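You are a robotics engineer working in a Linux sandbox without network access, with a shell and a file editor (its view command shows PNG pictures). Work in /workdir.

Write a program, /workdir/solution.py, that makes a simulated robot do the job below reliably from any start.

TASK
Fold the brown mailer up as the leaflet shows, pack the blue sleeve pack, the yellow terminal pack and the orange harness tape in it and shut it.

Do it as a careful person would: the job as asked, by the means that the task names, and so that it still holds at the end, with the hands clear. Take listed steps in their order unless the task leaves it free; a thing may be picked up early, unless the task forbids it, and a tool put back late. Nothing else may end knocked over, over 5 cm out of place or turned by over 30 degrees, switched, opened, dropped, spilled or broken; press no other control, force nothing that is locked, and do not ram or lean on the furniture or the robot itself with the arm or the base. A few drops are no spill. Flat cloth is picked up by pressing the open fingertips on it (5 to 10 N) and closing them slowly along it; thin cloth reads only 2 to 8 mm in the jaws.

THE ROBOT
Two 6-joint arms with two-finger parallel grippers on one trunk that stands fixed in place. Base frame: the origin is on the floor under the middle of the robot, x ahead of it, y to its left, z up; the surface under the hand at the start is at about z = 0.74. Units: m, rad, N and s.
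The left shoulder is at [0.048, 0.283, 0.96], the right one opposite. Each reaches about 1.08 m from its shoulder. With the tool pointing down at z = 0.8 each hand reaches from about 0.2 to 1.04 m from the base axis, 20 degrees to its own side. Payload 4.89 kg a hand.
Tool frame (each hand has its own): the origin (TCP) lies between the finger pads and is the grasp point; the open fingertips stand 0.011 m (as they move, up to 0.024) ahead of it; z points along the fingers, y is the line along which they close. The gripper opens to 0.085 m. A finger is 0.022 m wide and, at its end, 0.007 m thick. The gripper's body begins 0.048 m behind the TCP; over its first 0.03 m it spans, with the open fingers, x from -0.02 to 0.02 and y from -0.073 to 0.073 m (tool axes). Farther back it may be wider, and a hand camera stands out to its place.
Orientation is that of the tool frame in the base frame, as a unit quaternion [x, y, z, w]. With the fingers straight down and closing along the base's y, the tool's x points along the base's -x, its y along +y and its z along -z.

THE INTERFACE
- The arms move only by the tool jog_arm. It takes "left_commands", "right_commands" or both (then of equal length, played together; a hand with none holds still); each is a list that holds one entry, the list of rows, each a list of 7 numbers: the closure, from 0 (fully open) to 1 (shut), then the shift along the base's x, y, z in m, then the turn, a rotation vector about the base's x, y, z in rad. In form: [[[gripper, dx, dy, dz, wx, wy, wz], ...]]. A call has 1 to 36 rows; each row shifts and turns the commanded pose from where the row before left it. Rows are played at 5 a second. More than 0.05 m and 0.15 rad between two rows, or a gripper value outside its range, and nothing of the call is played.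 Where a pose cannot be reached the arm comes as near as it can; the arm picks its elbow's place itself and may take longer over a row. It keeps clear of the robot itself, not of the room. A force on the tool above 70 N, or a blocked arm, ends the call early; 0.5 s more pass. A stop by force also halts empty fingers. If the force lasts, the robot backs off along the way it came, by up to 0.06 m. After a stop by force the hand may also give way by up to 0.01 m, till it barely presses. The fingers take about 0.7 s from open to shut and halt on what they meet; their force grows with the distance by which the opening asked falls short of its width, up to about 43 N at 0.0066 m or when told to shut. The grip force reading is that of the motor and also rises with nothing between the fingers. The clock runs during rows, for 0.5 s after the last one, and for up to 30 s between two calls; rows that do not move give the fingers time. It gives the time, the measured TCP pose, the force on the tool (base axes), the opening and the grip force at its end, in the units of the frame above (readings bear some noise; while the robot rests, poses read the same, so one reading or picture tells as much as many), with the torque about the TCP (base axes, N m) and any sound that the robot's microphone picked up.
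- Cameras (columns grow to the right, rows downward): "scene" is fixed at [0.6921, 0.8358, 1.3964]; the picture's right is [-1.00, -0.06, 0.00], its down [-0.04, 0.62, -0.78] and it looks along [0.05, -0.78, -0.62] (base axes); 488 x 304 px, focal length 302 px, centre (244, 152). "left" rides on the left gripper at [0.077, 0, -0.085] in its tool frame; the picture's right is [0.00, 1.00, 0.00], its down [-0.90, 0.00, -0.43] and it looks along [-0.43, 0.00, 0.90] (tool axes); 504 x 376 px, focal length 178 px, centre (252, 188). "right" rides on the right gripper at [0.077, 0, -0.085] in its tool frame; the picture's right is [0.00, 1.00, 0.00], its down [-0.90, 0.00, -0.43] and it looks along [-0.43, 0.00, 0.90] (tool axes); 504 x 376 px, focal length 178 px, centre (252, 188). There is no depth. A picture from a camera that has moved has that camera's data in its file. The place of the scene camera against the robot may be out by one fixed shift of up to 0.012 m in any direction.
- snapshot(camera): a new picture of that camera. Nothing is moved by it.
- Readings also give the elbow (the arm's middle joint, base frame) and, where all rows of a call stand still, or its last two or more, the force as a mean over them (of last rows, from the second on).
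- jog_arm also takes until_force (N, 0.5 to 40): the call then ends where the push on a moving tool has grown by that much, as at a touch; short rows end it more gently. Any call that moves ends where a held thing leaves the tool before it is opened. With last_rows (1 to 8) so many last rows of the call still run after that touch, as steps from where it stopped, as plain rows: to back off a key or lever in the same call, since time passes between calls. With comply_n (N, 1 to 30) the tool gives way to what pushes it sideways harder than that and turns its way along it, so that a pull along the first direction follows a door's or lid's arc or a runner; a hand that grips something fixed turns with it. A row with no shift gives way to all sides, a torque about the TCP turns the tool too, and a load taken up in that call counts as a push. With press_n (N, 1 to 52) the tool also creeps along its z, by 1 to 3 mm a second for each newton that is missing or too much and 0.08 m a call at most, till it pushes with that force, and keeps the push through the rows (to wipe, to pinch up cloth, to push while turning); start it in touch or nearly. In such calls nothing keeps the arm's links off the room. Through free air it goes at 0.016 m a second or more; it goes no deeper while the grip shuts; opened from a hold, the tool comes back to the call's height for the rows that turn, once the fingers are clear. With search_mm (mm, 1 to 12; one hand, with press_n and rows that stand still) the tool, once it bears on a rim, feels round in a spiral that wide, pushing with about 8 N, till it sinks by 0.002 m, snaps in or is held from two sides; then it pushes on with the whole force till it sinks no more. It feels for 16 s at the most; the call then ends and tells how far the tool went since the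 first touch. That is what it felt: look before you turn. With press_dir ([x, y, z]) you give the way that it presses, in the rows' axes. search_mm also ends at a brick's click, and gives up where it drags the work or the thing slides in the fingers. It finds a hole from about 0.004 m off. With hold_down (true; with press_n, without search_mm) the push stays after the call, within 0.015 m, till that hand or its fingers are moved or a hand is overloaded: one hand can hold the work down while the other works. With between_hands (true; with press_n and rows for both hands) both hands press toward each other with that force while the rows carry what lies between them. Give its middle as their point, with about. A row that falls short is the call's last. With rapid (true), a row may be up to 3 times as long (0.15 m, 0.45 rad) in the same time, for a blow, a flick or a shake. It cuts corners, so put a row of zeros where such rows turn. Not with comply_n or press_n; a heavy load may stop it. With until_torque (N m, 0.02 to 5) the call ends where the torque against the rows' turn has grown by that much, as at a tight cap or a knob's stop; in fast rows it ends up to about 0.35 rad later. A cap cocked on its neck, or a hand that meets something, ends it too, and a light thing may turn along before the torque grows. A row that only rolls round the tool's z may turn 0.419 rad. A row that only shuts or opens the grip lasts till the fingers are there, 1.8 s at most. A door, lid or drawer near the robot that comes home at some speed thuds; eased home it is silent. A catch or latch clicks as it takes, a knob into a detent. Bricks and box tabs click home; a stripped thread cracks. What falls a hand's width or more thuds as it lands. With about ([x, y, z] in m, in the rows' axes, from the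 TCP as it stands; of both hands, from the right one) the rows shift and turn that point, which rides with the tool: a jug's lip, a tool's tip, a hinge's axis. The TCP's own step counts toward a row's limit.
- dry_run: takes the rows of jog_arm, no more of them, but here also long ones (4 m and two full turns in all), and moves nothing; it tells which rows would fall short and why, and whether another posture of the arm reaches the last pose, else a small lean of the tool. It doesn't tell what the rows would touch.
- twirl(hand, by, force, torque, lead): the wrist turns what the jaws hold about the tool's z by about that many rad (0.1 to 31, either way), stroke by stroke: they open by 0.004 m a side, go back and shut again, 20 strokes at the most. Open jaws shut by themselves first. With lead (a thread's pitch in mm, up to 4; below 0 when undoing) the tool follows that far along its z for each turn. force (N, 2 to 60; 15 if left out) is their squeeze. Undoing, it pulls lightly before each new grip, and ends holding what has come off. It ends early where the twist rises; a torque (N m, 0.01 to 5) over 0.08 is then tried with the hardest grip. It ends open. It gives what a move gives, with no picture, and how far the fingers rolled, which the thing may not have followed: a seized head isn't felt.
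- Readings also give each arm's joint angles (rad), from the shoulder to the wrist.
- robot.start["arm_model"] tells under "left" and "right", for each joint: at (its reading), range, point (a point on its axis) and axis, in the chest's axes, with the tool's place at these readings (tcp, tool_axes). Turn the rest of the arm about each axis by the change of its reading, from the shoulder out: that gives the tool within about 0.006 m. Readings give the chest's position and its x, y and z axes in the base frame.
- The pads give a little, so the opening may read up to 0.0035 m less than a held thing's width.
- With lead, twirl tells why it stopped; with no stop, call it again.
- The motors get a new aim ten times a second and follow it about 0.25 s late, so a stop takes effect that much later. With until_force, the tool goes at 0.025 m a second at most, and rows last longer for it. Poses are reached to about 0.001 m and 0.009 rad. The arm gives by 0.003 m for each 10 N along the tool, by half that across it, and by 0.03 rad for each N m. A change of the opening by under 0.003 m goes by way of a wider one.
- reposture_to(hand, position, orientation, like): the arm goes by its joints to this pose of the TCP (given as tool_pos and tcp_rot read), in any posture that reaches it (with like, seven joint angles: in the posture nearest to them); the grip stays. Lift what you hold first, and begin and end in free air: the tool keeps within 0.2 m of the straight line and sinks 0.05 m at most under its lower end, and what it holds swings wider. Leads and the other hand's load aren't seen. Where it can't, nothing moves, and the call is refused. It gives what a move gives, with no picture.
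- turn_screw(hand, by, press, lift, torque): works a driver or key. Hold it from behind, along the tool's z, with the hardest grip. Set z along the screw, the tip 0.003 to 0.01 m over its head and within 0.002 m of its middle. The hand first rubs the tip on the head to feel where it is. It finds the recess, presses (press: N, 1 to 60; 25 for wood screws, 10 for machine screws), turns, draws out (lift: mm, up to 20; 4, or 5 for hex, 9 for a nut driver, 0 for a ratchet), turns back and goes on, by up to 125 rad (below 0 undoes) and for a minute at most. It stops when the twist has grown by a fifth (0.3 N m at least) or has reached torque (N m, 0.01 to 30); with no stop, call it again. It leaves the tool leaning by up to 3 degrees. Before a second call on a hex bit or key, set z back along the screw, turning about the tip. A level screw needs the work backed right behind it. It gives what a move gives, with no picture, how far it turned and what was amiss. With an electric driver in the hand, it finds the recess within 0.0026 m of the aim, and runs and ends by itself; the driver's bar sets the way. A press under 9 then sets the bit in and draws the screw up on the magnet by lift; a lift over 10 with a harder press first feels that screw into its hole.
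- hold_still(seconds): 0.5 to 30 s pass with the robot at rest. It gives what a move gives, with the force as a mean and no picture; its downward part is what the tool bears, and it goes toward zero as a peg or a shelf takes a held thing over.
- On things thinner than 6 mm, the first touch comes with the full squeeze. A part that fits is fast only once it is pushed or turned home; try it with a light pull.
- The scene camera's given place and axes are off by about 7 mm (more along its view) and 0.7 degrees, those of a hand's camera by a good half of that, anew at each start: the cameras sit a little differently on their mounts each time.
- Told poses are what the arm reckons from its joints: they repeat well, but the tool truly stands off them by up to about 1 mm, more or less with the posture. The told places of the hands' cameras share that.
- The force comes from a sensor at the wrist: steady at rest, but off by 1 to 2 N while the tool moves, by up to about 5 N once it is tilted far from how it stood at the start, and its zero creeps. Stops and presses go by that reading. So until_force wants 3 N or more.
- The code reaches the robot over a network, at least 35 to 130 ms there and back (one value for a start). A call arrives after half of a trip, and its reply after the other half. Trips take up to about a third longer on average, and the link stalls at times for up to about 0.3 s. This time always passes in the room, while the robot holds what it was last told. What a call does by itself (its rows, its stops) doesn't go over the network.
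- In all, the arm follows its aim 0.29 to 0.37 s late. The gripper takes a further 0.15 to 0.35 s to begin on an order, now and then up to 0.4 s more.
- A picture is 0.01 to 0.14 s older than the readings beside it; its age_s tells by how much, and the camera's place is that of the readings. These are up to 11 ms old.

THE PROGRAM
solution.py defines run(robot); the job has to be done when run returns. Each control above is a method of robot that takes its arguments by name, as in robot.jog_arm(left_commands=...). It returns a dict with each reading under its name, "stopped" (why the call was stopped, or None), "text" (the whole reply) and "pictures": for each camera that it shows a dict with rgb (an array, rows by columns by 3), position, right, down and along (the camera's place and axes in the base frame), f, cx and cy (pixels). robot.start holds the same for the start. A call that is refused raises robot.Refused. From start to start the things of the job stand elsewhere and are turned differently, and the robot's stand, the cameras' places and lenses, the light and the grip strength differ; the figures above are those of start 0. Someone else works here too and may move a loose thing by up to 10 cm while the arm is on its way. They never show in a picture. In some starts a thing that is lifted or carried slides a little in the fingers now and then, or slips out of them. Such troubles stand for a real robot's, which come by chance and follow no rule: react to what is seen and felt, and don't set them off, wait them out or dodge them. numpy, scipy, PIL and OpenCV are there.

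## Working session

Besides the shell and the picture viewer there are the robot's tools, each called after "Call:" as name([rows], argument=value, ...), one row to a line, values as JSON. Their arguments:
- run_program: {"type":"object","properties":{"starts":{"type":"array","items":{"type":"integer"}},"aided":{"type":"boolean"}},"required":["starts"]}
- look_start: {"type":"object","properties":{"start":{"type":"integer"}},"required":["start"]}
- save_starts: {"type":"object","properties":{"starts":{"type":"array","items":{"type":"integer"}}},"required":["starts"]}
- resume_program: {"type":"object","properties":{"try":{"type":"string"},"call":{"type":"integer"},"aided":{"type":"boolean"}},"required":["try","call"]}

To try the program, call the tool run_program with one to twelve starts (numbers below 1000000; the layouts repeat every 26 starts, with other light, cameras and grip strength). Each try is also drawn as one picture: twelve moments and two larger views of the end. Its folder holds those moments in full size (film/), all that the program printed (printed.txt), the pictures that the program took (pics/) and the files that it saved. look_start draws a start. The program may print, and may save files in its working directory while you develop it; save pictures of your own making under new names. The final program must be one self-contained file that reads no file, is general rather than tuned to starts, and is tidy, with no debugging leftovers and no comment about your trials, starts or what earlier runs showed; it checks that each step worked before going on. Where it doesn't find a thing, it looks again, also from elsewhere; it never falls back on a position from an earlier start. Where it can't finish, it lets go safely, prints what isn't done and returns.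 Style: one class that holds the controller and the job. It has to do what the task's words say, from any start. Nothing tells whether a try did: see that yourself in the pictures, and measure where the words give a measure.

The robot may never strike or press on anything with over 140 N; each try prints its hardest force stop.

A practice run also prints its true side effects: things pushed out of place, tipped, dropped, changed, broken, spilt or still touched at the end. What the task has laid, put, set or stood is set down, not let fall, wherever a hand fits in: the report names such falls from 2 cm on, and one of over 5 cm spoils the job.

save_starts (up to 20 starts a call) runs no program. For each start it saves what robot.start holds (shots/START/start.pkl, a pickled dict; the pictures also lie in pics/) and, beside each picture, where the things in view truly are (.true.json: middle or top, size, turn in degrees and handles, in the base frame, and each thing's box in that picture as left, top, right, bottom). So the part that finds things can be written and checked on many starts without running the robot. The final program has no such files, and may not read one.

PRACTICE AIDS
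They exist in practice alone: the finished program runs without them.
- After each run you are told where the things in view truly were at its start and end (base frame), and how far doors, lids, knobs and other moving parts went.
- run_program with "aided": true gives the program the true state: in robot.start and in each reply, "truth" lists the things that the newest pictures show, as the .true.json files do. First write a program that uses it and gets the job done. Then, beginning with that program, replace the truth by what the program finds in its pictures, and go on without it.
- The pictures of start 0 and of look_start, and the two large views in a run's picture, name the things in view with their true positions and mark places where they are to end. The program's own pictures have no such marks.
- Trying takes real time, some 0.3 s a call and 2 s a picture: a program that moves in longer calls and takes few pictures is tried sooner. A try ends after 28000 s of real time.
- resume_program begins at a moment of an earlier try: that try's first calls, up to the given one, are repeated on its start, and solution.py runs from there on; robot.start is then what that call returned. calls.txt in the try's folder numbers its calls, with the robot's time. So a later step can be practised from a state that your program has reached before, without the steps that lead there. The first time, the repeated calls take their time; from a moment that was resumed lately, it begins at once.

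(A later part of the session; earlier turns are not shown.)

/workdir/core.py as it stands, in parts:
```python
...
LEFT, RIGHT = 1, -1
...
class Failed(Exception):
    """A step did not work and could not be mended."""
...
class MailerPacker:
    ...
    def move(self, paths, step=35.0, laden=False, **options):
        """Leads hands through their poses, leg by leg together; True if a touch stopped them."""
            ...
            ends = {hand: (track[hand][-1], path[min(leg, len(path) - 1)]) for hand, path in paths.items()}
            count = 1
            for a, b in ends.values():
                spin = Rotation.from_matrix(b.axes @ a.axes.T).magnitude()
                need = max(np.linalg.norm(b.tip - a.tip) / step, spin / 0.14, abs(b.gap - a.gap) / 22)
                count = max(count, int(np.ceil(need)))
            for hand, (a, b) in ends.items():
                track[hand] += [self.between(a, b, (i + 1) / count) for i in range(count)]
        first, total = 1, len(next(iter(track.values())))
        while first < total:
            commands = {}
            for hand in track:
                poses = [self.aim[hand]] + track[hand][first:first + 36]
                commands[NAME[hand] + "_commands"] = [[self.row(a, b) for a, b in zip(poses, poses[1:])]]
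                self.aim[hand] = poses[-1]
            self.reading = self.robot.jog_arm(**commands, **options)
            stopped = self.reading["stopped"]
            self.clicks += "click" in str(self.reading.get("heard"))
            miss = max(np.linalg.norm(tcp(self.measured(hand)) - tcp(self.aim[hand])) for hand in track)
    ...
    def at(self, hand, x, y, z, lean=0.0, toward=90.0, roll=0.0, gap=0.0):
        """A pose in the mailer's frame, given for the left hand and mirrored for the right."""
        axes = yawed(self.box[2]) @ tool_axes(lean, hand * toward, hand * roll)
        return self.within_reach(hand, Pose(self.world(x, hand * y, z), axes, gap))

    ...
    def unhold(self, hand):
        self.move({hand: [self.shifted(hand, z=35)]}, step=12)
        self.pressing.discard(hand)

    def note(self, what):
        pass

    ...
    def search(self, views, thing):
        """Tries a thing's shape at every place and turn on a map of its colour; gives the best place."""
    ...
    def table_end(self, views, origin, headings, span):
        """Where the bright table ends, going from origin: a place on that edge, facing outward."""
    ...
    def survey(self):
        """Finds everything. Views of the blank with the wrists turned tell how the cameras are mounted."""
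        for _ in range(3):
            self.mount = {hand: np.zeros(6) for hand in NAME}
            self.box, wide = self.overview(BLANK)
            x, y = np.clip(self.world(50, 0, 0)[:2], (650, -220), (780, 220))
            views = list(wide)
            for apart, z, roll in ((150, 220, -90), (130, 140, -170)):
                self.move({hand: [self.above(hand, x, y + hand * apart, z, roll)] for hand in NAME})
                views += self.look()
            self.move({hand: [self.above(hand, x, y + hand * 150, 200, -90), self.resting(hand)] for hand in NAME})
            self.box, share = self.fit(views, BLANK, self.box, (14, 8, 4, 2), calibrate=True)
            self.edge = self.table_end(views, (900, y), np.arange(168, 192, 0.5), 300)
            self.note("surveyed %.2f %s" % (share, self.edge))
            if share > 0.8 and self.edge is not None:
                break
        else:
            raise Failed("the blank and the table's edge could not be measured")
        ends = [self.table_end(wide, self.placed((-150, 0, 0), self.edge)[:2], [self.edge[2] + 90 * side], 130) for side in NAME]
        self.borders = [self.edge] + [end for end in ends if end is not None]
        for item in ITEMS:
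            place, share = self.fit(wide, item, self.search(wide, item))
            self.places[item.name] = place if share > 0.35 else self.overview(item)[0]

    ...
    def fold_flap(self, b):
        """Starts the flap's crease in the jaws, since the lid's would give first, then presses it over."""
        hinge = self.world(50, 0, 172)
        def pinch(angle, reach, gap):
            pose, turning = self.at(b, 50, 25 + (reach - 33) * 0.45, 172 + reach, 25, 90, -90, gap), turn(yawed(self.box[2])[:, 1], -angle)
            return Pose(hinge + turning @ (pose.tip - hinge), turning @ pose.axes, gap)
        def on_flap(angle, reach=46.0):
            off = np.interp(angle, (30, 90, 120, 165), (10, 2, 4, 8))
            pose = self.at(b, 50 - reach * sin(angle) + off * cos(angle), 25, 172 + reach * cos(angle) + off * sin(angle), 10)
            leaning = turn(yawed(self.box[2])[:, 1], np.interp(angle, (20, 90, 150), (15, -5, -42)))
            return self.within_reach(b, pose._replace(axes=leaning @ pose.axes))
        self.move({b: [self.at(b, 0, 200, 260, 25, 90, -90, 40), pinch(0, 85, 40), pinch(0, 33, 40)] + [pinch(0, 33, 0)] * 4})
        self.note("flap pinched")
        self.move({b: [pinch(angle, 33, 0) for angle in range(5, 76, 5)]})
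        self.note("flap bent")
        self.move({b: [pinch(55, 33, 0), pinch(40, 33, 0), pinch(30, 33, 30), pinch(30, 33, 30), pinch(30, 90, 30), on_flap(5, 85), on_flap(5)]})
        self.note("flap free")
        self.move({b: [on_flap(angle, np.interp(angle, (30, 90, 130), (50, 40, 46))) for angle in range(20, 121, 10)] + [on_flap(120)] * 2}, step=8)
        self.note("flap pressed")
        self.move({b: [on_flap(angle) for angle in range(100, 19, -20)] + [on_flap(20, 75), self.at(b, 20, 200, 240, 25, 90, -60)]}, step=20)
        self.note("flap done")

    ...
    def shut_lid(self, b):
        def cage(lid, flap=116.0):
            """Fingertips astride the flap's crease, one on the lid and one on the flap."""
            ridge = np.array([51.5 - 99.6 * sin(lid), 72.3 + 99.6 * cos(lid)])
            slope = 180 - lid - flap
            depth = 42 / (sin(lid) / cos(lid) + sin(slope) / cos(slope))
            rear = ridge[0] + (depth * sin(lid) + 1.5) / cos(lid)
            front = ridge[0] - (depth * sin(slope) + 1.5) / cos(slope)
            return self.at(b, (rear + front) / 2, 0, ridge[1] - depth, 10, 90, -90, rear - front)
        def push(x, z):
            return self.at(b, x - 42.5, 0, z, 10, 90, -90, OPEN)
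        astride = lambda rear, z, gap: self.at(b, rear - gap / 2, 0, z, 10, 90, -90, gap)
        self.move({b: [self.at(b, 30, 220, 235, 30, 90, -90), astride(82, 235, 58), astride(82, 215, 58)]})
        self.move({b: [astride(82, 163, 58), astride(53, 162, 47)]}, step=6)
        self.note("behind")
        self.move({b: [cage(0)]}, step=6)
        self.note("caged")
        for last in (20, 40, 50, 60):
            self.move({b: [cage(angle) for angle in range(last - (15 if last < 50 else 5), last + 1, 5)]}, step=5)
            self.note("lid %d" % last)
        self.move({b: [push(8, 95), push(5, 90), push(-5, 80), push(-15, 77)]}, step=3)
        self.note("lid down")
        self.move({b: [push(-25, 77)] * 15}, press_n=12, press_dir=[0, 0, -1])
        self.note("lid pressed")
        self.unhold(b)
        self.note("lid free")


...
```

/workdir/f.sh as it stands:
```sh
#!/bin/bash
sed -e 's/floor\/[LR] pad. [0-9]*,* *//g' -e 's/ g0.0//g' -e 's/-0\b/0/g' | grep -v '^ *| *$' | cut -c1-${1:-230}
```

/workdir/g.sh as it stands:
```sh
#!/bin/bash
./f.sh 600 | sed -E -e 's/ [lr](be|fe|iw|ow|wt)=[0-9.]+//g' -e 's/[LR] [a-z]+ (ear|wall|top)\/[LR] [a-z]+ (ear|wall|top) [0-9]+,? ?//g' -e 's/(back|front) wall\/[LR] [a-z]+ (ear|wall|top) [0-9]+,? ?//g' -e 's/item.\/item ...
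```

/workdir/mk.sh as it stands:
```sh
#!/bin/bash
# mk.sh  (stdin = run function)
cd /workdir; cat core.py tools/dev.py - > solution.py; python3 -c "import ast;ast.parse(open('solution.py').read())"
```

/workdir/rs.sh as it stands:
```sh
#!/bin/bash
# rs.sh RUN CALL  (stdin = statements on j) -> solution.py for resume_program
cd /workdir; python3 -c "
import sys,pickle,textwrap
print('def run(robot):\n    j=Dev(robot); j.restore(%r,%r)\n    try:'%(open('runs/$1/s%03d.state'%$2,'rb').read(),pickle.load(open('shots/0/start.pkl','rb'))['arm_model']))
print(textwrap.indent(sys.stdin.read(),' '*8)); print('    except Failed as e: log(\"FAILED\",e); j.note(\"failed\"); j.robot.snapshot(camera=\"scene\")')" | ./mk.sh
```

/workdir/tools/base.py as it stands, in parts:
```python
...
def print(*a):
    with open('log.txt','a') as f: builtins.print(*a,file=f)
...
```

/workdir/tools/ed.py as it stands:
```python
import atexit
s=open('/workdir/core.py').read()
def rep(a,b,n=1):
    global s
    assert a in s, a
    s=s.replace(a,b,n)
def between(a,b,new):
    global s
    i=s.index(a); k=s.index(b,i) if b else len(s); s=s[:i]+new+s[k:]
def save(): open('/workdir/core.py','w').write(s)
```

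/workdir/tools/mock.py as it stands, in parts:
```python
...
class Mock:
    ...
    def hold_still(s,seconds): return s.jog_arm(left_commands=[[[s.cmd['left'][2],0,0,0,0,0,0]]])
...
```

```bash
cd /workdir && cat tools/rect.py | head -30; ls runs | head -8; ls runs/001*/ runs/001*/pics runs/002*/pics | head -60; cat tools/mont.py
```

```text
import json,pickle,numpy as np,cv2
def truth(s):
    T={}
    for c in ['scene','left','right']:
        for t in json.load(open(f'/workdir/shots/{s}/pics/000_{c}.true.json'))['things']: T[t['name']]=t
    return T
REF={'left inner wall':(0,205.8),'right inner wall':(0,-205.8),'left front ear':(-85.5,112.7),'right front ear':(-85.5,-112.7),'left back ear':(85.4,112.7),'right back ear':(85.4,-112.7),'left lid wing':(171.3,108),'right lid wing':(171.3,-108),'left wall top':(0,167.7),'right wall top':(0,-167.7),'left outer wall':(0,128.9),'right outer wall':(0,-128.9),'':(0,0),'front wall':(-86.8,0),'back wall':(86.7,0)}
def boxpose(T):
    A=[];B=[]
    for n,p in REF.items():
        k=('brown mailer '+n).strip()
        if k in T: A.append(complex(*p)/1000);B.append(complex(*T[k]['centre'][:2]))
    A=np.array(A);B=np.array(B); r=np.sum((B-B.mean())*np.conj(A-A.mean())); r/=abs(r); c=B.mean()-r*A.mean()
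    return np.array([c.real,c.imag,np.angle(r)])
def proj(p,P):
    d=P-p['position']; z=d@p['along']
    return np.stack([p['cx']+p['f']*(d@p['right'])/z,p['cy']+p['f']*(d@p['down'])/z],-1)
def rect(p,pose,x0,x1,y0,y1,res,z=0.743):
    X,Y=np.meshgrid(np.arange(x0,x1,res),np.arange(y0,y1,res),indexing='ij')
    c,s=np.cos(pose[2]),np.sin(pose[2])
    P=np.stack([pose[0]+c*X-s*Y,pose[1]+s*X+c*Y,X*0+z],-1)
    uv=proj(p,P).astype(np.float32)-0.5
    return cv2.remap(p['rgb'],uv[...,0],uv[...,1],cv2.INTER_CUBIC)
003_start0
004_start18
005_start18
006_start18
007_start18
008_start18
009_start17
010_start17
import sys,cv2,numpy as np,pickle,os
# usage: mont.py out cols scale rot files...
out,cols,sc,rot=sys.argv[1],int(sys.argv[2]),float(sys.argv[3]),int(sys.argv[4])
ims=[]
for f in sys.argv[5:]:
    im=pickle.load(open(f,'rb'))[0]['rgb'][...,::-1].copy() if f.endswith('pkl') else cv2.imread(f)
    if rot: im=im[::-1,::-1].copy()
    im=cv2.resize(im,None,fx=sc,fy=sc,interpolation=cv2.INTER_CUBIC if sc>1 else cv2.INTER_AREA)
    cv2.putText(im,os.path.basename(f)[:-4],(3,14),0,0.5,(0,255,255),1); ims.append(im)
H=max(i.shape[0] for i in ims);W=max(i.shape[1] for i in ims)
ims=[cv2.copyMakeBorder(i,0,H-i.shape[0],0,W-i.shape[1],0) for i in ims]
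while len(ims)%cols: ims.append(ims[0]*0)
cv2.imwrite(out,np.vstack([np.hstack(ims[i:i+cols]) for i in range(0,len(ims),cols)]))ls: cannot access 'runs/001*/': No such file or directory
ls: cannot access 'runs/001*/pics': No such file or directory
ls: cannot access 'runs/002*/pics': No such file or directory
```

```bash
cd /workdir && ls runs/003_start0 runs/003_start0/pics; python3 - <<'E'
import json
for c in ['scene','left','right']:
  t=json.load(open(f'shots/0/pics/000_{c}.true.json'))
  print([ (a['name'],a.get('centre')) for a in t['things'] if 'mailer' not in a['name']], [k for k in t if k!='things'])
E
python3 tools/mont.py v/a.png 3 0.8 1 runs/003_start0/pics/*left.png
```

```text
runs/003_start0:
blank0.pkl
blank1.pkl
blank2.pkl
blank3.pkl
blank4.pkl
blank5.pkl
blank6.pkl
calls.txt
film
film.png
grip0.pkl
grip0r.pkl
grip1.pkl
grip2.pkl
grip3.pkl
grip3s.pkl
leaf0.pkl
leaf1.pkl
leaf2.pkl
leaf3.pkl
leaf4.pkl
leaf5.pkl
leaf6.pkl
pics
printed.txt
solution.py

runs/003_start0/pics:
000_left.json
000_left.png
000_right.json
000_right.png
000_scene.json
000_scene.png
002_left.json
002_left.png
005_left.json
005_left.png
007_left.json
007_left.png
009_left.json
009_left.png
011_left.json
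011_left.png
014_left.json
014_left.png
016_left.json
016_left.png
020_left.json
020_left.png
022_left.json
022_left.png
024_left.json
024_left.png
026_left.json
026_left.png
029_left.json
029_left.png
031_left.json
031_left.png
034_left.json
034_left.png
038_left.json
038_left.png
039_right.json
039_right.png
041_left.json
041_left.png
044_left.json
044_left.png
046_left.json
046_left.png
047_scene.json
047_scene.png
[('blue sleeve pack', [0.754, 0.434, 0.748]), ('yellow terminal pack', [0.924, -0.123, 0.748]), ('orange harness tape', [0.732, -0.353, 0.748])] ['time_s']
[('blue sleeve pack', [0.754, 0.434, 0.748]), ('yellow terminal pack', [0.924, -0.123, 0.748]), ('orange harness tape', [0.732, -0.353, 0.748])] ['time_s']
[('blue sleeve pack', [0.754, 0.434, 0.748]), ('yellow terminal pack', [0.924, -0.123, 0.748]), ('orange harness tape', [0.732, -0.353, 0.748])] ['time_s']
```

View /workdir/v/a.png

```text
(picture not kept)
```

```bash
cd /workdir && python3 - <<'E'
exec(open('tools/ed.py').read())
rep('''        first, total = 1, len(next(iter(track.values())))
        while first < total:
''','''        total = len(next(iter(track.values())))
        for first in range(1, total, 36):
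''')
rep('''                first += int(re.search(r"row (\\d+)", stopped).group(1))
            elif stopped and ("left the tool" in stopped or "until_force" in options):
                return True
            elif stopped or (miss > 25 and "press_n" not in options):
                raise Failed("an arm was held up on its way")
            else:
                first += 36
''','''                rest = min(first + int(re.search(r"row (\\d+)", stopped).group(1)), total) - 1
                return self.move({hand: track[hand][rest:] for hand in track}, 1.01 * step, **options)
            if stopped and ("left the tool" in stopped or "until_force" in options):
                return True
            if stopped or (miss > 25 and "press_n" not in options):
                raise Failed("an arm was held up on its way")
''')
rep('self.edge = self.table_end(views, (900, y)','self.edge = self.table_end(wide, (900, y)')
rep('''        self.move({b: [self.at(b, 0, 200, 260, 25, 90, -90, 40), pinch(0, 85, 40), pinch(0, 33, 40)] + [pinch(0, 33, 0)] * 4})
''','''        wide = lambda y, z: self.at(b, 58, y, z, 25, 90, -90, 75)
        self.move({b: [self.at(b, 0, 200, 260, 25, 90, -90, 40), wide(48, 257), wide(25, 207)] + [pinch(0, 33, 0)] * 4})
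''')
rep('''        self.move({b: [self.at(b, 30, 220, 235, 30, 90, -90), astride(82, 235, 58), astride(82, 215, 58)]})
        self.move({b: [astride(82, 163, 58), astride(53, 162, 47)]}, step=6)
''','''        self.move({b: [self.at(b, 30, 220, 240, 30, 90, -90), astride(118, 240, 58), astride(118, 210, 58)]})
        self.move({b: [astride(90, 202, 58)]}, step=6)
        self.note("on flap")
        self.move({b: [astride(84, 185, 58), astride(82, 163, 58)]}, step=6)
        self.note("flap down")
        self.move({b: [astride(53, 162, 47)]}, step=6)
''')
save()
E
grep -h "left the tool" runs/0{2,3}*/log.txt | cut -c1-250 | sort | uniq | head; ls runs/031_start29/s26*.state
./rs.sh 031_start29 268 <<'E'
j.fine=('l',)
j.shut_lid(LEFT)
j.unhold(RIGHT)
for i in range(3):
    j.reading=j.robot.hold_still(seconds=5); j.move({LEFT:[j.aim[LEFT]]}); j.note('wait')
E
```

```text
   >> 110 stopped in row 3 (left hand): the held thing left the tool; the commanded pose is now the measured one
   >> 139 stopped in row 6 (left hand): the held thing left the tool; the commanded pose is now the measured one
   >> 162 stopped in row 6 (right hand): the held thing left the tool; the commanded pose is now the measured one
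   >> 177 stopped in row 7 (right hand): the held thing left the tool; the commanded pose is now the measured one
   >> 216 stopped in row 16 (right hand): the held thing left the tool; the commanded pose is now the measured one
   >> 218 stopped in row 5 (right hand): the held thing left the tool; the commanded pose is now the measured one
   >> 5 stopped in row 3 (left hand): the held thing left the tool; the commanded pose is now the measured one
runs/031_start29/s262.state
runs/031_start29/s263.state
runs/031_start29/s268.state
```

Call:
resume_program(try="031_start29", call=268, aided=true)

```text
start 29: the program ran to its end; ended at 687 s after 22 calls; force stops 0; side effects: none; picture: runs/032_start29/film.png
truly, at the start (base frame, m): brown mailer middle [0.724, 0.038, 0.741], turned -112.0 degrees; blue sleeve pack middle [0.675, 0.374, 0.748], turned -159.0 degrees; brown mailer inside top [0.727, 0.037, 0.743], turned -112.0 degrees; yellow terminal pack middle [0.652, -0.265, 0.748], turned -108.0 degrees; orange harness tape middle [0.833, -0.218, 0.748], turned -38.0 degrees; brown mailer right inner wall middle [0.645, -0.152, 0.741], turned to -0.0 degrees (shut 90.0, open 0.0); brown mailer left front ear middle [0.687, 0.175, 0.741], turned to -0.0 degrees (shut 90.0, open 0.0); brown mailer right wall top middle [0.66, -0.117, 0.741], turned to -0.0 degrees (shut 90.0, open 0.0); brown mailer left inner wall middle [0.802, 0.228, 0.741], turned to -0.0 degrees (shut 90.0, open 0.0); brown mailer left wall top middle [0.787, 0.193, 0.741], turned to -0.0 degrees (shut 90.0, open 0.0); brown mailer left outer wall middle [0.772, 0.157, 0.741], turned to -0.0 degrees (shut 90.0, open 0.0); brown mailer right outer wall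 middle [0.675, -0.081, 0.741], turned to -0.0 degrees (shut 90.0, open 0.0); brown mailer front wall middle [0.643, 0.071, 0.741], turned to 0.0 degrees (shut 90.0, open 0.0); brown mailer right back ear middle [0.76, -0.099, 0.741], turned to 0.0 degrees (shut 90.0, open 0.0); brown mailer right front ear middle [0.602, -0.034, 0.741], turned to -0.0 degrees (shut 90.0, open 0.0); brown mailer left back ear middle [0.845, 0.11, 0.741], turned to 0.0 degrees (shut 90.0, open 0.0)
truly, at the end (base frame, m): brown mailer middle [0.663, 0.0, 0.741], turned -90.0 degrees; blue sleeve pack middle [0.657, 0.0, 0.783], turned 89.0 degrees; brown mailer inside top [0.667, 0.0, 0.743], turned -90.0 degrees; yellow terminal pack middle [0.663, 0.0, 0.751], turned -180.0 degrees; orange harness tape middle [0.664, -0.001, 0.767], turned -61.0 degrees; brown mailer right wall top middle [0.663, -0.09, 0.812], turned to 93.0 degrees (shut 90.0, open 0.0); brown mailer front wall middle [0.608, 0.0, 0.777], turned to 84.5 degrees (shut 90.0, open 0.0); brown mailer right lid wing middle [0.665, -0.083, 0.784], turned to 89.2 degrees (shut 90.0, open 0.0); brown mailer tuck flap middle [0.614, 0.0, 0.776], turned to 88.0 degrees (shut 90.0, open 0.0); brown mailer right outer wall middle [0.663, -0.094, 0.777], turned to 89.6 degrees (shut 90.0, open 0.0); brown mailer lid middle [0.663, 0.0, 0.81], turned to 91.5 degrees (shut 90.0, open 0.0); brown mailer right inner wall middle [0.663, -0.087, 0.778], turned to 86.4 degrees (shut 90.0, open 0.0); brown mailer right front ear middle [0.631, -0.09, 0.778], turned to 89.5 degrees (shut 90.0, open 0.0); brown mailer right back ear middle [0.691, -0.091, 0.775], turned to 89.5 degrees (shut 90.0, open 0.0); brown mailer left wall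 top middle [0.664, 0.09, 0.813], turned to 89.3 degrees (shut 90.0, open 0.0); brown mailer left front ear middle [0.632, 0.09, 0.778], turned to 89.4 degrees (shut 90.0, open 0.0)
truly, parts that move: brown mailer right inner wall turns from 90 (shut) to 0 (open) degrees: -0 at the start, -0 to 99.3 on the way, 86.4 at the end; brown mailer left front ear turns from 90 (shut) to 0 (open) degrees: -0 at the start, -17.6 to 172 on the way, 89.4 at the end; brown mailer right wall top turns from 90 (shut) to 0 (open) degrees: -0 at the start, -0 to 98.5 on the way, 93 at the end; brown mailer left inner wall turns from 90 (shut) to 0 (open) degrees: -0 at the start, -0 to 101.8 on the way, 89.6 at the end; brown mailer left wall top turns from 90 (shut) to 0 (open) degrees: -0 at the start, -0 to 96.3 on the way, 89.3 at the end; brown mailer left outer wall turns from 90 (shut) to 0 (open) degrees: -0 at the start, -0 to 90.4 on the way, 89.6 at the end; brown mailer right outer wall turns from 90 (shut) to 0 (open) degrees: -0 at the start, -0.2 to 90.4 on the way, 89.6 at the end; brown mailer front wall turns from 90 (shut) to 0 (open) degrees: 0 at the start, -1.1 to 143.1 on the way, 84.5 at the end
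```

```bash
cd /workdir && cat runs/032_start29/log.txt | ./g.sh | cut -c1-200; ls runs/032_start29/film; cat runs/031_start29/log.txt | ./f.sh 260 | grep -E "seated|pressed:|click" | head -8; cat runs/031_start46/log.txt | ./f.sh 260 | grep -E "squared|seated|pressed:|click|rolled" | head -14
```

```text
[3] on flap: L(61,1,203 g58.4 F0,0,1) R(1,-92,73 F-2,0,24) bw=85 fw=88 llw=88 l=3.4 rlw=89 tf=55 | d 2.1,0.2,0.2 
[4] flap down: L(53,1,165 g58.9 F-1,-1,4) R(1,-92,73 F-3,0,24) bw=85 fw=88 llw=88 l=3.8 rlw=89 tf=103 | d 2.2,0.2,0.1 
[5] behind: L(29,1,164 g46.7 F0,-1,3) R(1,-92,73 F-2,0,24) bw=88 fw=88 llw=88 l=7.8 rlw=89 tf=98 | d 2.2,0.2,0.1 
[6] caged: L(30,1,153 g46.7 F0,-1,4) R(1,-92,73 F-2,0,24) bw=88 fw=88 llw=88 l=9.5 rlw=89 tf=110 | d 2.5,0.2,0.0 
[7] lid 20: L(8,0,137 g47.1 F2,1,4) R(1,-92,73 F-1,0,23) bw=91 llw=88 l=17.6 rlw=89 tf=113 | d 2.6,0.2,0.0 
[8] lid 40: L(-5,1,120 g46.7 F0,0,7) R(1,-92,73 F-1,0,24) fw=88 llw=88 l=35.6 rlw=89 tf=112 | d 2.7,0.3,0.1 
[9] lid 50: L(-10,1,111 g46.7 F-2,0,8) R(1,-92,73 F-1,0,24) fw=88 llw=88 l=45.8 rlw=89 tf=110 | d 2.7,0.3,0.1 
[10] lid 60: L(-14,0,103 g47.1 F-2,1,8) R(1,-92,73 F0,1,24) fw=89 llw=89 l=55.1 rlw=89 tf=111 | d 2.7,0.3,0.1 
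[11] lid down: L(-56,0,78 g85.0 F2,0,3) R(1,-92,73 F-1,0,24) fw=84 llw=89 l=85.6 rlw=89 tf=93 | d 2.1,0.1,0.4 
[12] lid pressed: L(-65,0,69 g85.0 F3,0,12) R(1,-92,73 F-1,0,24) fw=84 l=91.6 rlw=89 tf=88 | d 2.1,0.1,0.4 
[14] lid free: L(-67,0,99 g85.0 F0,0,1) R(1,-92,73 F-1,0,24) fw=84 l=91.5 rlw=89 tf=88 | d 2.1,0.1,0.4 
[18] wait: L(-67,0,98 g85.0 F0,0,1) R(-1,-91,98 F1,1,1) fw=84 l=91.5 rlw=89 tf=88 | d 2.0,0.2,0.4 
[20] wait: L(-67,0,98 g85.0 F0,0,1) R(-1,-91,98 F1,0,1) fw=84 l=91.5 rlw=89 tf=88 | d 2.0,0.2,0.4 
[22] wait: L(-67,0,98 g85.0 F0,0,1) R(-1,-91,98 F1,1,1) fw=84 l=91.5 rlw=89 tf=88 | d 2.0,0.2,0.4 
00_0s.png
01_22s.png
02_59s.png
03_82s.png
04_115s.png
05_149s.png
06_218s.png
07_278s.png
08_350s.png
09_438s.png
10_605s.png
11_687s.png
   >> 141 heard: click
[141] seated: L(-13,89,21 g9.7 F0,-1,5) R(-52,-48,46 g2.8 F0,2,0) bw=85 fw=90 lbe=90 lfe=90 liw=100 low=90 lwt=80 rbe=86 rfe=91 | d 0.2,-1.8,0.0 t1
[144] pressed: L(-14,88,73 F-3,0,13) R(-52,-49,46 g2.8 F0,2,0) fw=90 lbe=90 lfe=90 liw=88 low=90 lwt=92 rbe=86 rfe=91 | d 0.1,-2.0,0.0 t1
   >> 163 heard: click
[165] seated: L(-51,48,46 g2.8 F1,2,1) R(-13,-90,22 g9.7 F-1,-3,9) fw=90 lbe=90 lfe=90 liw=88 low=90 lwt=91 rbe=90 rfe=90 riw=99 row=90 rwt=82 | d 0.4,0.1,0.2 
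[167] pressed: L(-51,47,46 g2.8 F1,-1,0) R(-14,-87,73 F-2,0,11) fw=90 lfe=90 liw=88 low=90 lwt=91 rbe=90 rfe=90 riw=85 row=90 rwt=94 | d 0.4,0.6,0.3 
[251] flap pressed: L(-6,89,60 g9.7 F3,-2,11) R(7,-26,158 F-1,0,9) fw=89 lbe=90 lfe=90 liw=89 low=90 lwt=91 l=11 rwt=94 tf=107 | d 1.0,-2.3,0.2 
[254] wing pressed: L(-6,89,60 g9.7 F1,-2,13) R(47,-41,117 F-2,3,2) lbe=89 lfe=89 liw=89 low=90 lwt=92 l=-4 rbe=89 rlw=165 rwt=93 tf=54 | d 0.6,-2.6,0.2 
[132] back squared: L(58,31,52 F3,0,1) R(-52,-48,45 g2.9 F1,-1,0) bw=92 fw=90 lbe=88 lfe=91 low=41 rbe=85 rfe=92 | d -1.3,0.4,0.4 
[133] squared: L(100,281,81 F1,0,0) R(-52,-48,45 g2.9 F1,-1,1) bw=84 fw=90 lfe=91 rbe=85 rfe=92 | d -1.1,0.3,0.0 t1
   >> 140 heard: click
[140] seated: L(-14,90,23 g9.6 F0,0,6) R(-51,-48,45 g2.9 F1,-1,-2) bw=84 fw=90 lbe=90 lfe=90 liw=100 low=90 lwt=80 rbe=85 rfe=92 | d 0.7,0.2,0.2 t1
[142] pressed: L(-14,88,73 F-3,0,12) R(-51,-48,45 g2.9 F2,-1,-1) fw=90 lbe=89 lfe=90 liw=89 low=90 lwt=91 rbe=85 rfe=92 | d 0.3,0.4,0.2 t1
[145] rolled: L(-92,321,160 F1,0,0) R(-51,-48,45 g2.9 F1,-1,0) bw=84 fw=90 lfe=90 liw=89 lwt=91 rbe=85 rfe=92 | d 0.6,0.0,0.1 
[154] back squared: L(-52,48,46 g2.9 F-1,0,2) R(58,-30,51 F2,1,1) bw=91 fw=91 lbe=90 lfe=90 liw=90 low=90 lwt=90 l=3 rbe=86 row=41 | d 0.3,1.2,0.2 t1
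[155] squared: L(-52,48,46 g2.9 F1,0,2) R(100,-280,80 F1,-1,0) bw=91 fw=91 lbe=90 lfe=90 liw=90 low=90 lwt=90 rfe=92 | d 0.2,1.2,0.1 t1
[162] seated: L(-52,48,45 g2.9 F1,0,-2) R(-14,-89,23 g9.1 F-1,-2,9) fw=90 lbe=89 lfe=90 liw=90 low=90 lwt=90 rbe=90 rfe=90 riw=110 row=90 rwt=70 | d 0.2,0.9,0.2 
   >> 164 heard: click
[164] pressed: L(-52,48,45 g2.9 F2,0,-1) R(-14,-87,73 F-3,-1,13) fw=90 lfe=90 liw=90 low=90 lwt=90 rbe=90 rfe=90 riw=92 row=90 rwt=87 | d 0.2,1.1,0.1 
[167] rolled: L(-52,48,45 g2.9 F1,0,-1) R(-97,-319,160 F0,-1,0) bw=83 fw=90 lbe=89 lfe=90 liw=90 low=90 lwt=90 rfe=90 riw=92 | d 0.1,1.0,0.3 
[264] flap pressed: L(-7,89,61 g9.6 F0,-1,11) R(8,-25,154 F2,-3,0) fw=90 lbe=90 lfe=90 liw=91 low=90 lwt=90 l=-2 rwt=87 tf=16 | d 1.0,0.2,0.2 
[267] wing pressed: L(-6,89,61 g9.6 F-1,1,11) R(48,-40,116 F2,-4,0) fw=90 lbe=89 lfe=90 liw=90 low=90 lwt=90 l=-4 rbe=89 rlw=161 rwt=87 tf=16 | d 0.9,0.9,0.3 
```

```bash
cd /workdir && grep -h -E "creased|lid lifted|front done|back done|seesaw" runs/031_start{29,46,47,30}/log.txt | ./f.sh 150 | head -42
```

```text
[73] seesaw: L(244,160,22 F1,0,0) R(-105,-34,-12 F0,0,1)  | d 0.5,0.7,0.2 t11
[79] lid lifted: L(245,169,23 F0,0,0) R(34,-5,4 F-3,0,25) bw=26 | d 0.5,-1.0,-3.0 
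[85] creased: L(-8,28,34 F-5,0,8) R(36,-4,4 F-1,0,24) bw=26 fw=143 lfe=-17 rfe=-17 | d 1.5,-1.9,0.1 
[87] creased: L(-8,27,34 F-4,0,7) R(36,-4,4 F-1,1,24) bw=26 fw=143 lfe=-18 rfe=-18 | d 2.1,-1.9,0.1 
[89] creased: L(-9,28,34 F-3,0,7) R(36,-4,4 F-1,0,24) bw=26 fw=143 lfe=-17 rfe=-17 | d 2.1,-1.7,0.2 
[91] front done: L(-111,28,80 F2,-1,-2) R(36,-4,4 F-1,0,24) bw=26 fw=84 lfe=-6 rfe=-6 | d 2.1,-1.7,0.2 
[102] creased: L(7,0,36 F5,1,11) R(16,-153,8 F-4,1,31) bw=146 fw=82 lbe=-20 rbe=-20 rfe=-6 rwt=2 | d 0.8,-1.2,1.1 
[104] creased: L(6,0,35 F4,0,10) R(16,-153,8 F-5,1,32) bw=146 fw=82 lbe=-21 rbe=-21 rfe=-6 rwt=2 | d -1.9,-1.4,1.2 
[106] creased: L(6,0,35 F5,-1,10) R(16,-152,8 F-4,1,31) bw=146 fw=82 lbe=-21 rbe=-21 rfe=-6 rwt=2 | d -3.1,-1.4,1.8 
[108] back done: L(120,220,110 F0,0,1) R(16,-152,8 F-4,1,31) bw=84 fw=82 lbe=-8 rbe=-8 rfe=-6 rwt=2 | d -3.1,-1.4,1.8 
[72] seesaw: L(244,161,22 F2,-1,0) R(-105,-35,-11 F0,0,1)  | d 0.4,0.8,0.4 t11
[78] lid lifted: L(244,170,23 F1,-1,1) R(34,-5,4 F-1,-4,26) bw=26 | d 0.2,0.0,-1.6 
[84] creased: L(-9,28,34 F-10,2,8) R(35,-3,4 F2,-3,25) bw=25 fw=145 lfe=-22 rfe=-22 | d 0.7,1.4,0.4 
[86] creased: L(-9,28,34 F-8,2,8) R(35,-3,4 F2,-3,24) bw=25 fw=145 lfe=-23 rfe=-23 | d 0.9,1.4,0.2 
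[88] creased: L(-9,27,34 F-8,1,8) R(35,-3,4 F2,-3,24) bw=25 fw=145 lfe=-22 rfe=-22 | d 0.9,1.4,0.2 
[90] front done: L(-111,27,80 F0,0,0) R(35,-3,4 F2,-3,25) bw=25 fw=86 lfe=-10 rfe=-10 | d 0.9,1.4,0.2 
[101] creased: L(6,1,37 F7,-1,12) R(17,-152,8 F-4,1,29) bw=145 fw=83 lbe=-19 rbe=-19 rfe=-9 rwt=2 | d -1.1,1.6,0.7 
[103] creased: L(6,0,35 F8,-1,10) R(17,-152,8 F-4,1,29) bw=146 fw=83 lbe=-21 rbe=-21 rfe=-9 rwt=2 | d -2.1,1.6,1.2 
[105] creased: L(6,1,35 F6,-1,10) R(17,-152,8 F-3,0,29) bw=146 fw=83 lbe=-21 rbe=-21 rfe=-9 rwt=2 | d -3.3,1.4,1.5 
[107] back done: L(120,221,110 F2,-1,0) R(18,-152,8 F-4,0,29) bw=84 fw=83 lbe=-8 rbe=-8 rfe=-9 rwt=2 | d -3.3,1.4,1.5 
[28] seesaw: L(244,160,22 F-2,2,4) R(-105,-35,-11 F0,0,1)  | d 0.4,0.1,0.2 t11
[34] lid lifted: L(245,170,22 F-2,2,3) R(34,-5,4 F-2,-3,25) bw=26 | d -1.4,-1.7,-1.8 
[40] creased: L(-8,28,35 F-12,2,9) R(36,-4,4 F-1,0,23) bw=25 fw=145 lfe=-23 rfe=-23 | d 0.2,-1.6,0.1 
[42] creased: L(-8,28,35 F-11,2,8) R(36,-4,4 F1,-1,25) bw=25 fw=145 lfe=-23 rfe=-23 | d 0.0,-1.6,0.1 
[44] creased: L(-8,28,35 F-10,3,8) R(36,-4,4 F1,-1,25) bw=25 fw=145 lfe=-22 rfe=-22 | d 0.0,-1.6,0.1 
[46] front done: L(-111,28,80 F-3,2,0) R(36,-3,4 F1,-1,25) bw=25 fw=85 lfe=-10 rfe=-10 | d 0.0,-1.6,0.1 
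[57] creased: L(7,0,36 F5,-1,11) R(17,-152,8 F-5,0,29) bw=145 fw=83 lbe=-18 rbe=-18 rfe=-10 rwt=2 | d -1.4,0.7,0.9 
[59] creased: L(7,0,35 F5,-1,11) R(17,-152,8 F-4,0,29) bw=145 fw=83 lbe=-20 rbe=-20 rfe=-9 rwt=2 | d -2.2,0.7,0.8 
[61] creased: L(7,1,35 F5,-1,11) R(17,-152,8 F-4,0,29) bw=145 fw=83 lbe=-20 rbe=-20 rfe=-9 rwt=2 | d -2.3,0.7,1.0 
[63] back done: L(121,221,110 F-1,1,2) R(17,-152,8 F-4,-1,29) bw=84 fw=83 lbe=-7 rbe=-7 rfe=-9 rwt=2 | d -2.3,0.7,1.0 
[45] seesaw: L(244,160,22 F0,2,1) R(-104,-36,-11 F0,0,2)  | d 0.6,0.0,0.0 t11
[51] lid lifted: L(244,170,23 F-1,1,1) R(34,-6,4 F-2,-2,25) bw=26 | d 0.1,-1.5,-1.6 
[57] creased: L(-9,28,34 F-9,1,8) R(36,-4,4 F0,0,25) bw=26 fw=144 lfe=-19 rfe=-19 | d 1.8,0.8,0.2 
[59] creased: L(-9,28,34 F-8,0,7) R(36,-4,4 F0,0,24) bw=26 fw=144 lfe=-20 rfe=-20 | d 1.8,0.8,0.2 
[61] creased: L(-9,28,34 F-8,0,7) R(36,-4,4 F0,0,24) bw=26 fw=143 lfe=-19 rfe=-19 | d 2.0,0.8,0.0 
[63] front done: L(-112,27,80 F0,-1,-1) R(36,-4,4 F0,0,24) bw=26 fw=85 lfe=-7 rfe=-7 | d 2.0,0.8,0.0 
[74] creased: L(7,0,36 F5,1,13) R(16,-151,8 F-6,1,30) bw=146 fw=82 lbe=-20 rbe=-20 rfe=-7 rwt=2 | d 0.0,0.4,1.0 
[76] creased: L(6,0,35 F5,0,11) R(17,-151,8 F-6,2,31) bw=146 fw=82 lbe=-21 rbe=-21 rfe=-7 rwt=2 | d 0.7,0.4,0.9 
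[78] creased: L(6,0,35 F5,0,10) R(17,-151,8 F-5,2,30) bw=146 fw=82 lbe=-22 rbe=-22 rfe=-7 rwt=2 | d -2.0,0.4,1.5 
[80] back done: L(119,220,109 F0,1,1) R(17,-151,8 F-5,1,30) bw=85 fw=82 lbe=-8 rbe=-8 rfe=-7 rwt=2 | d -2.0,0.4,1.5 
```

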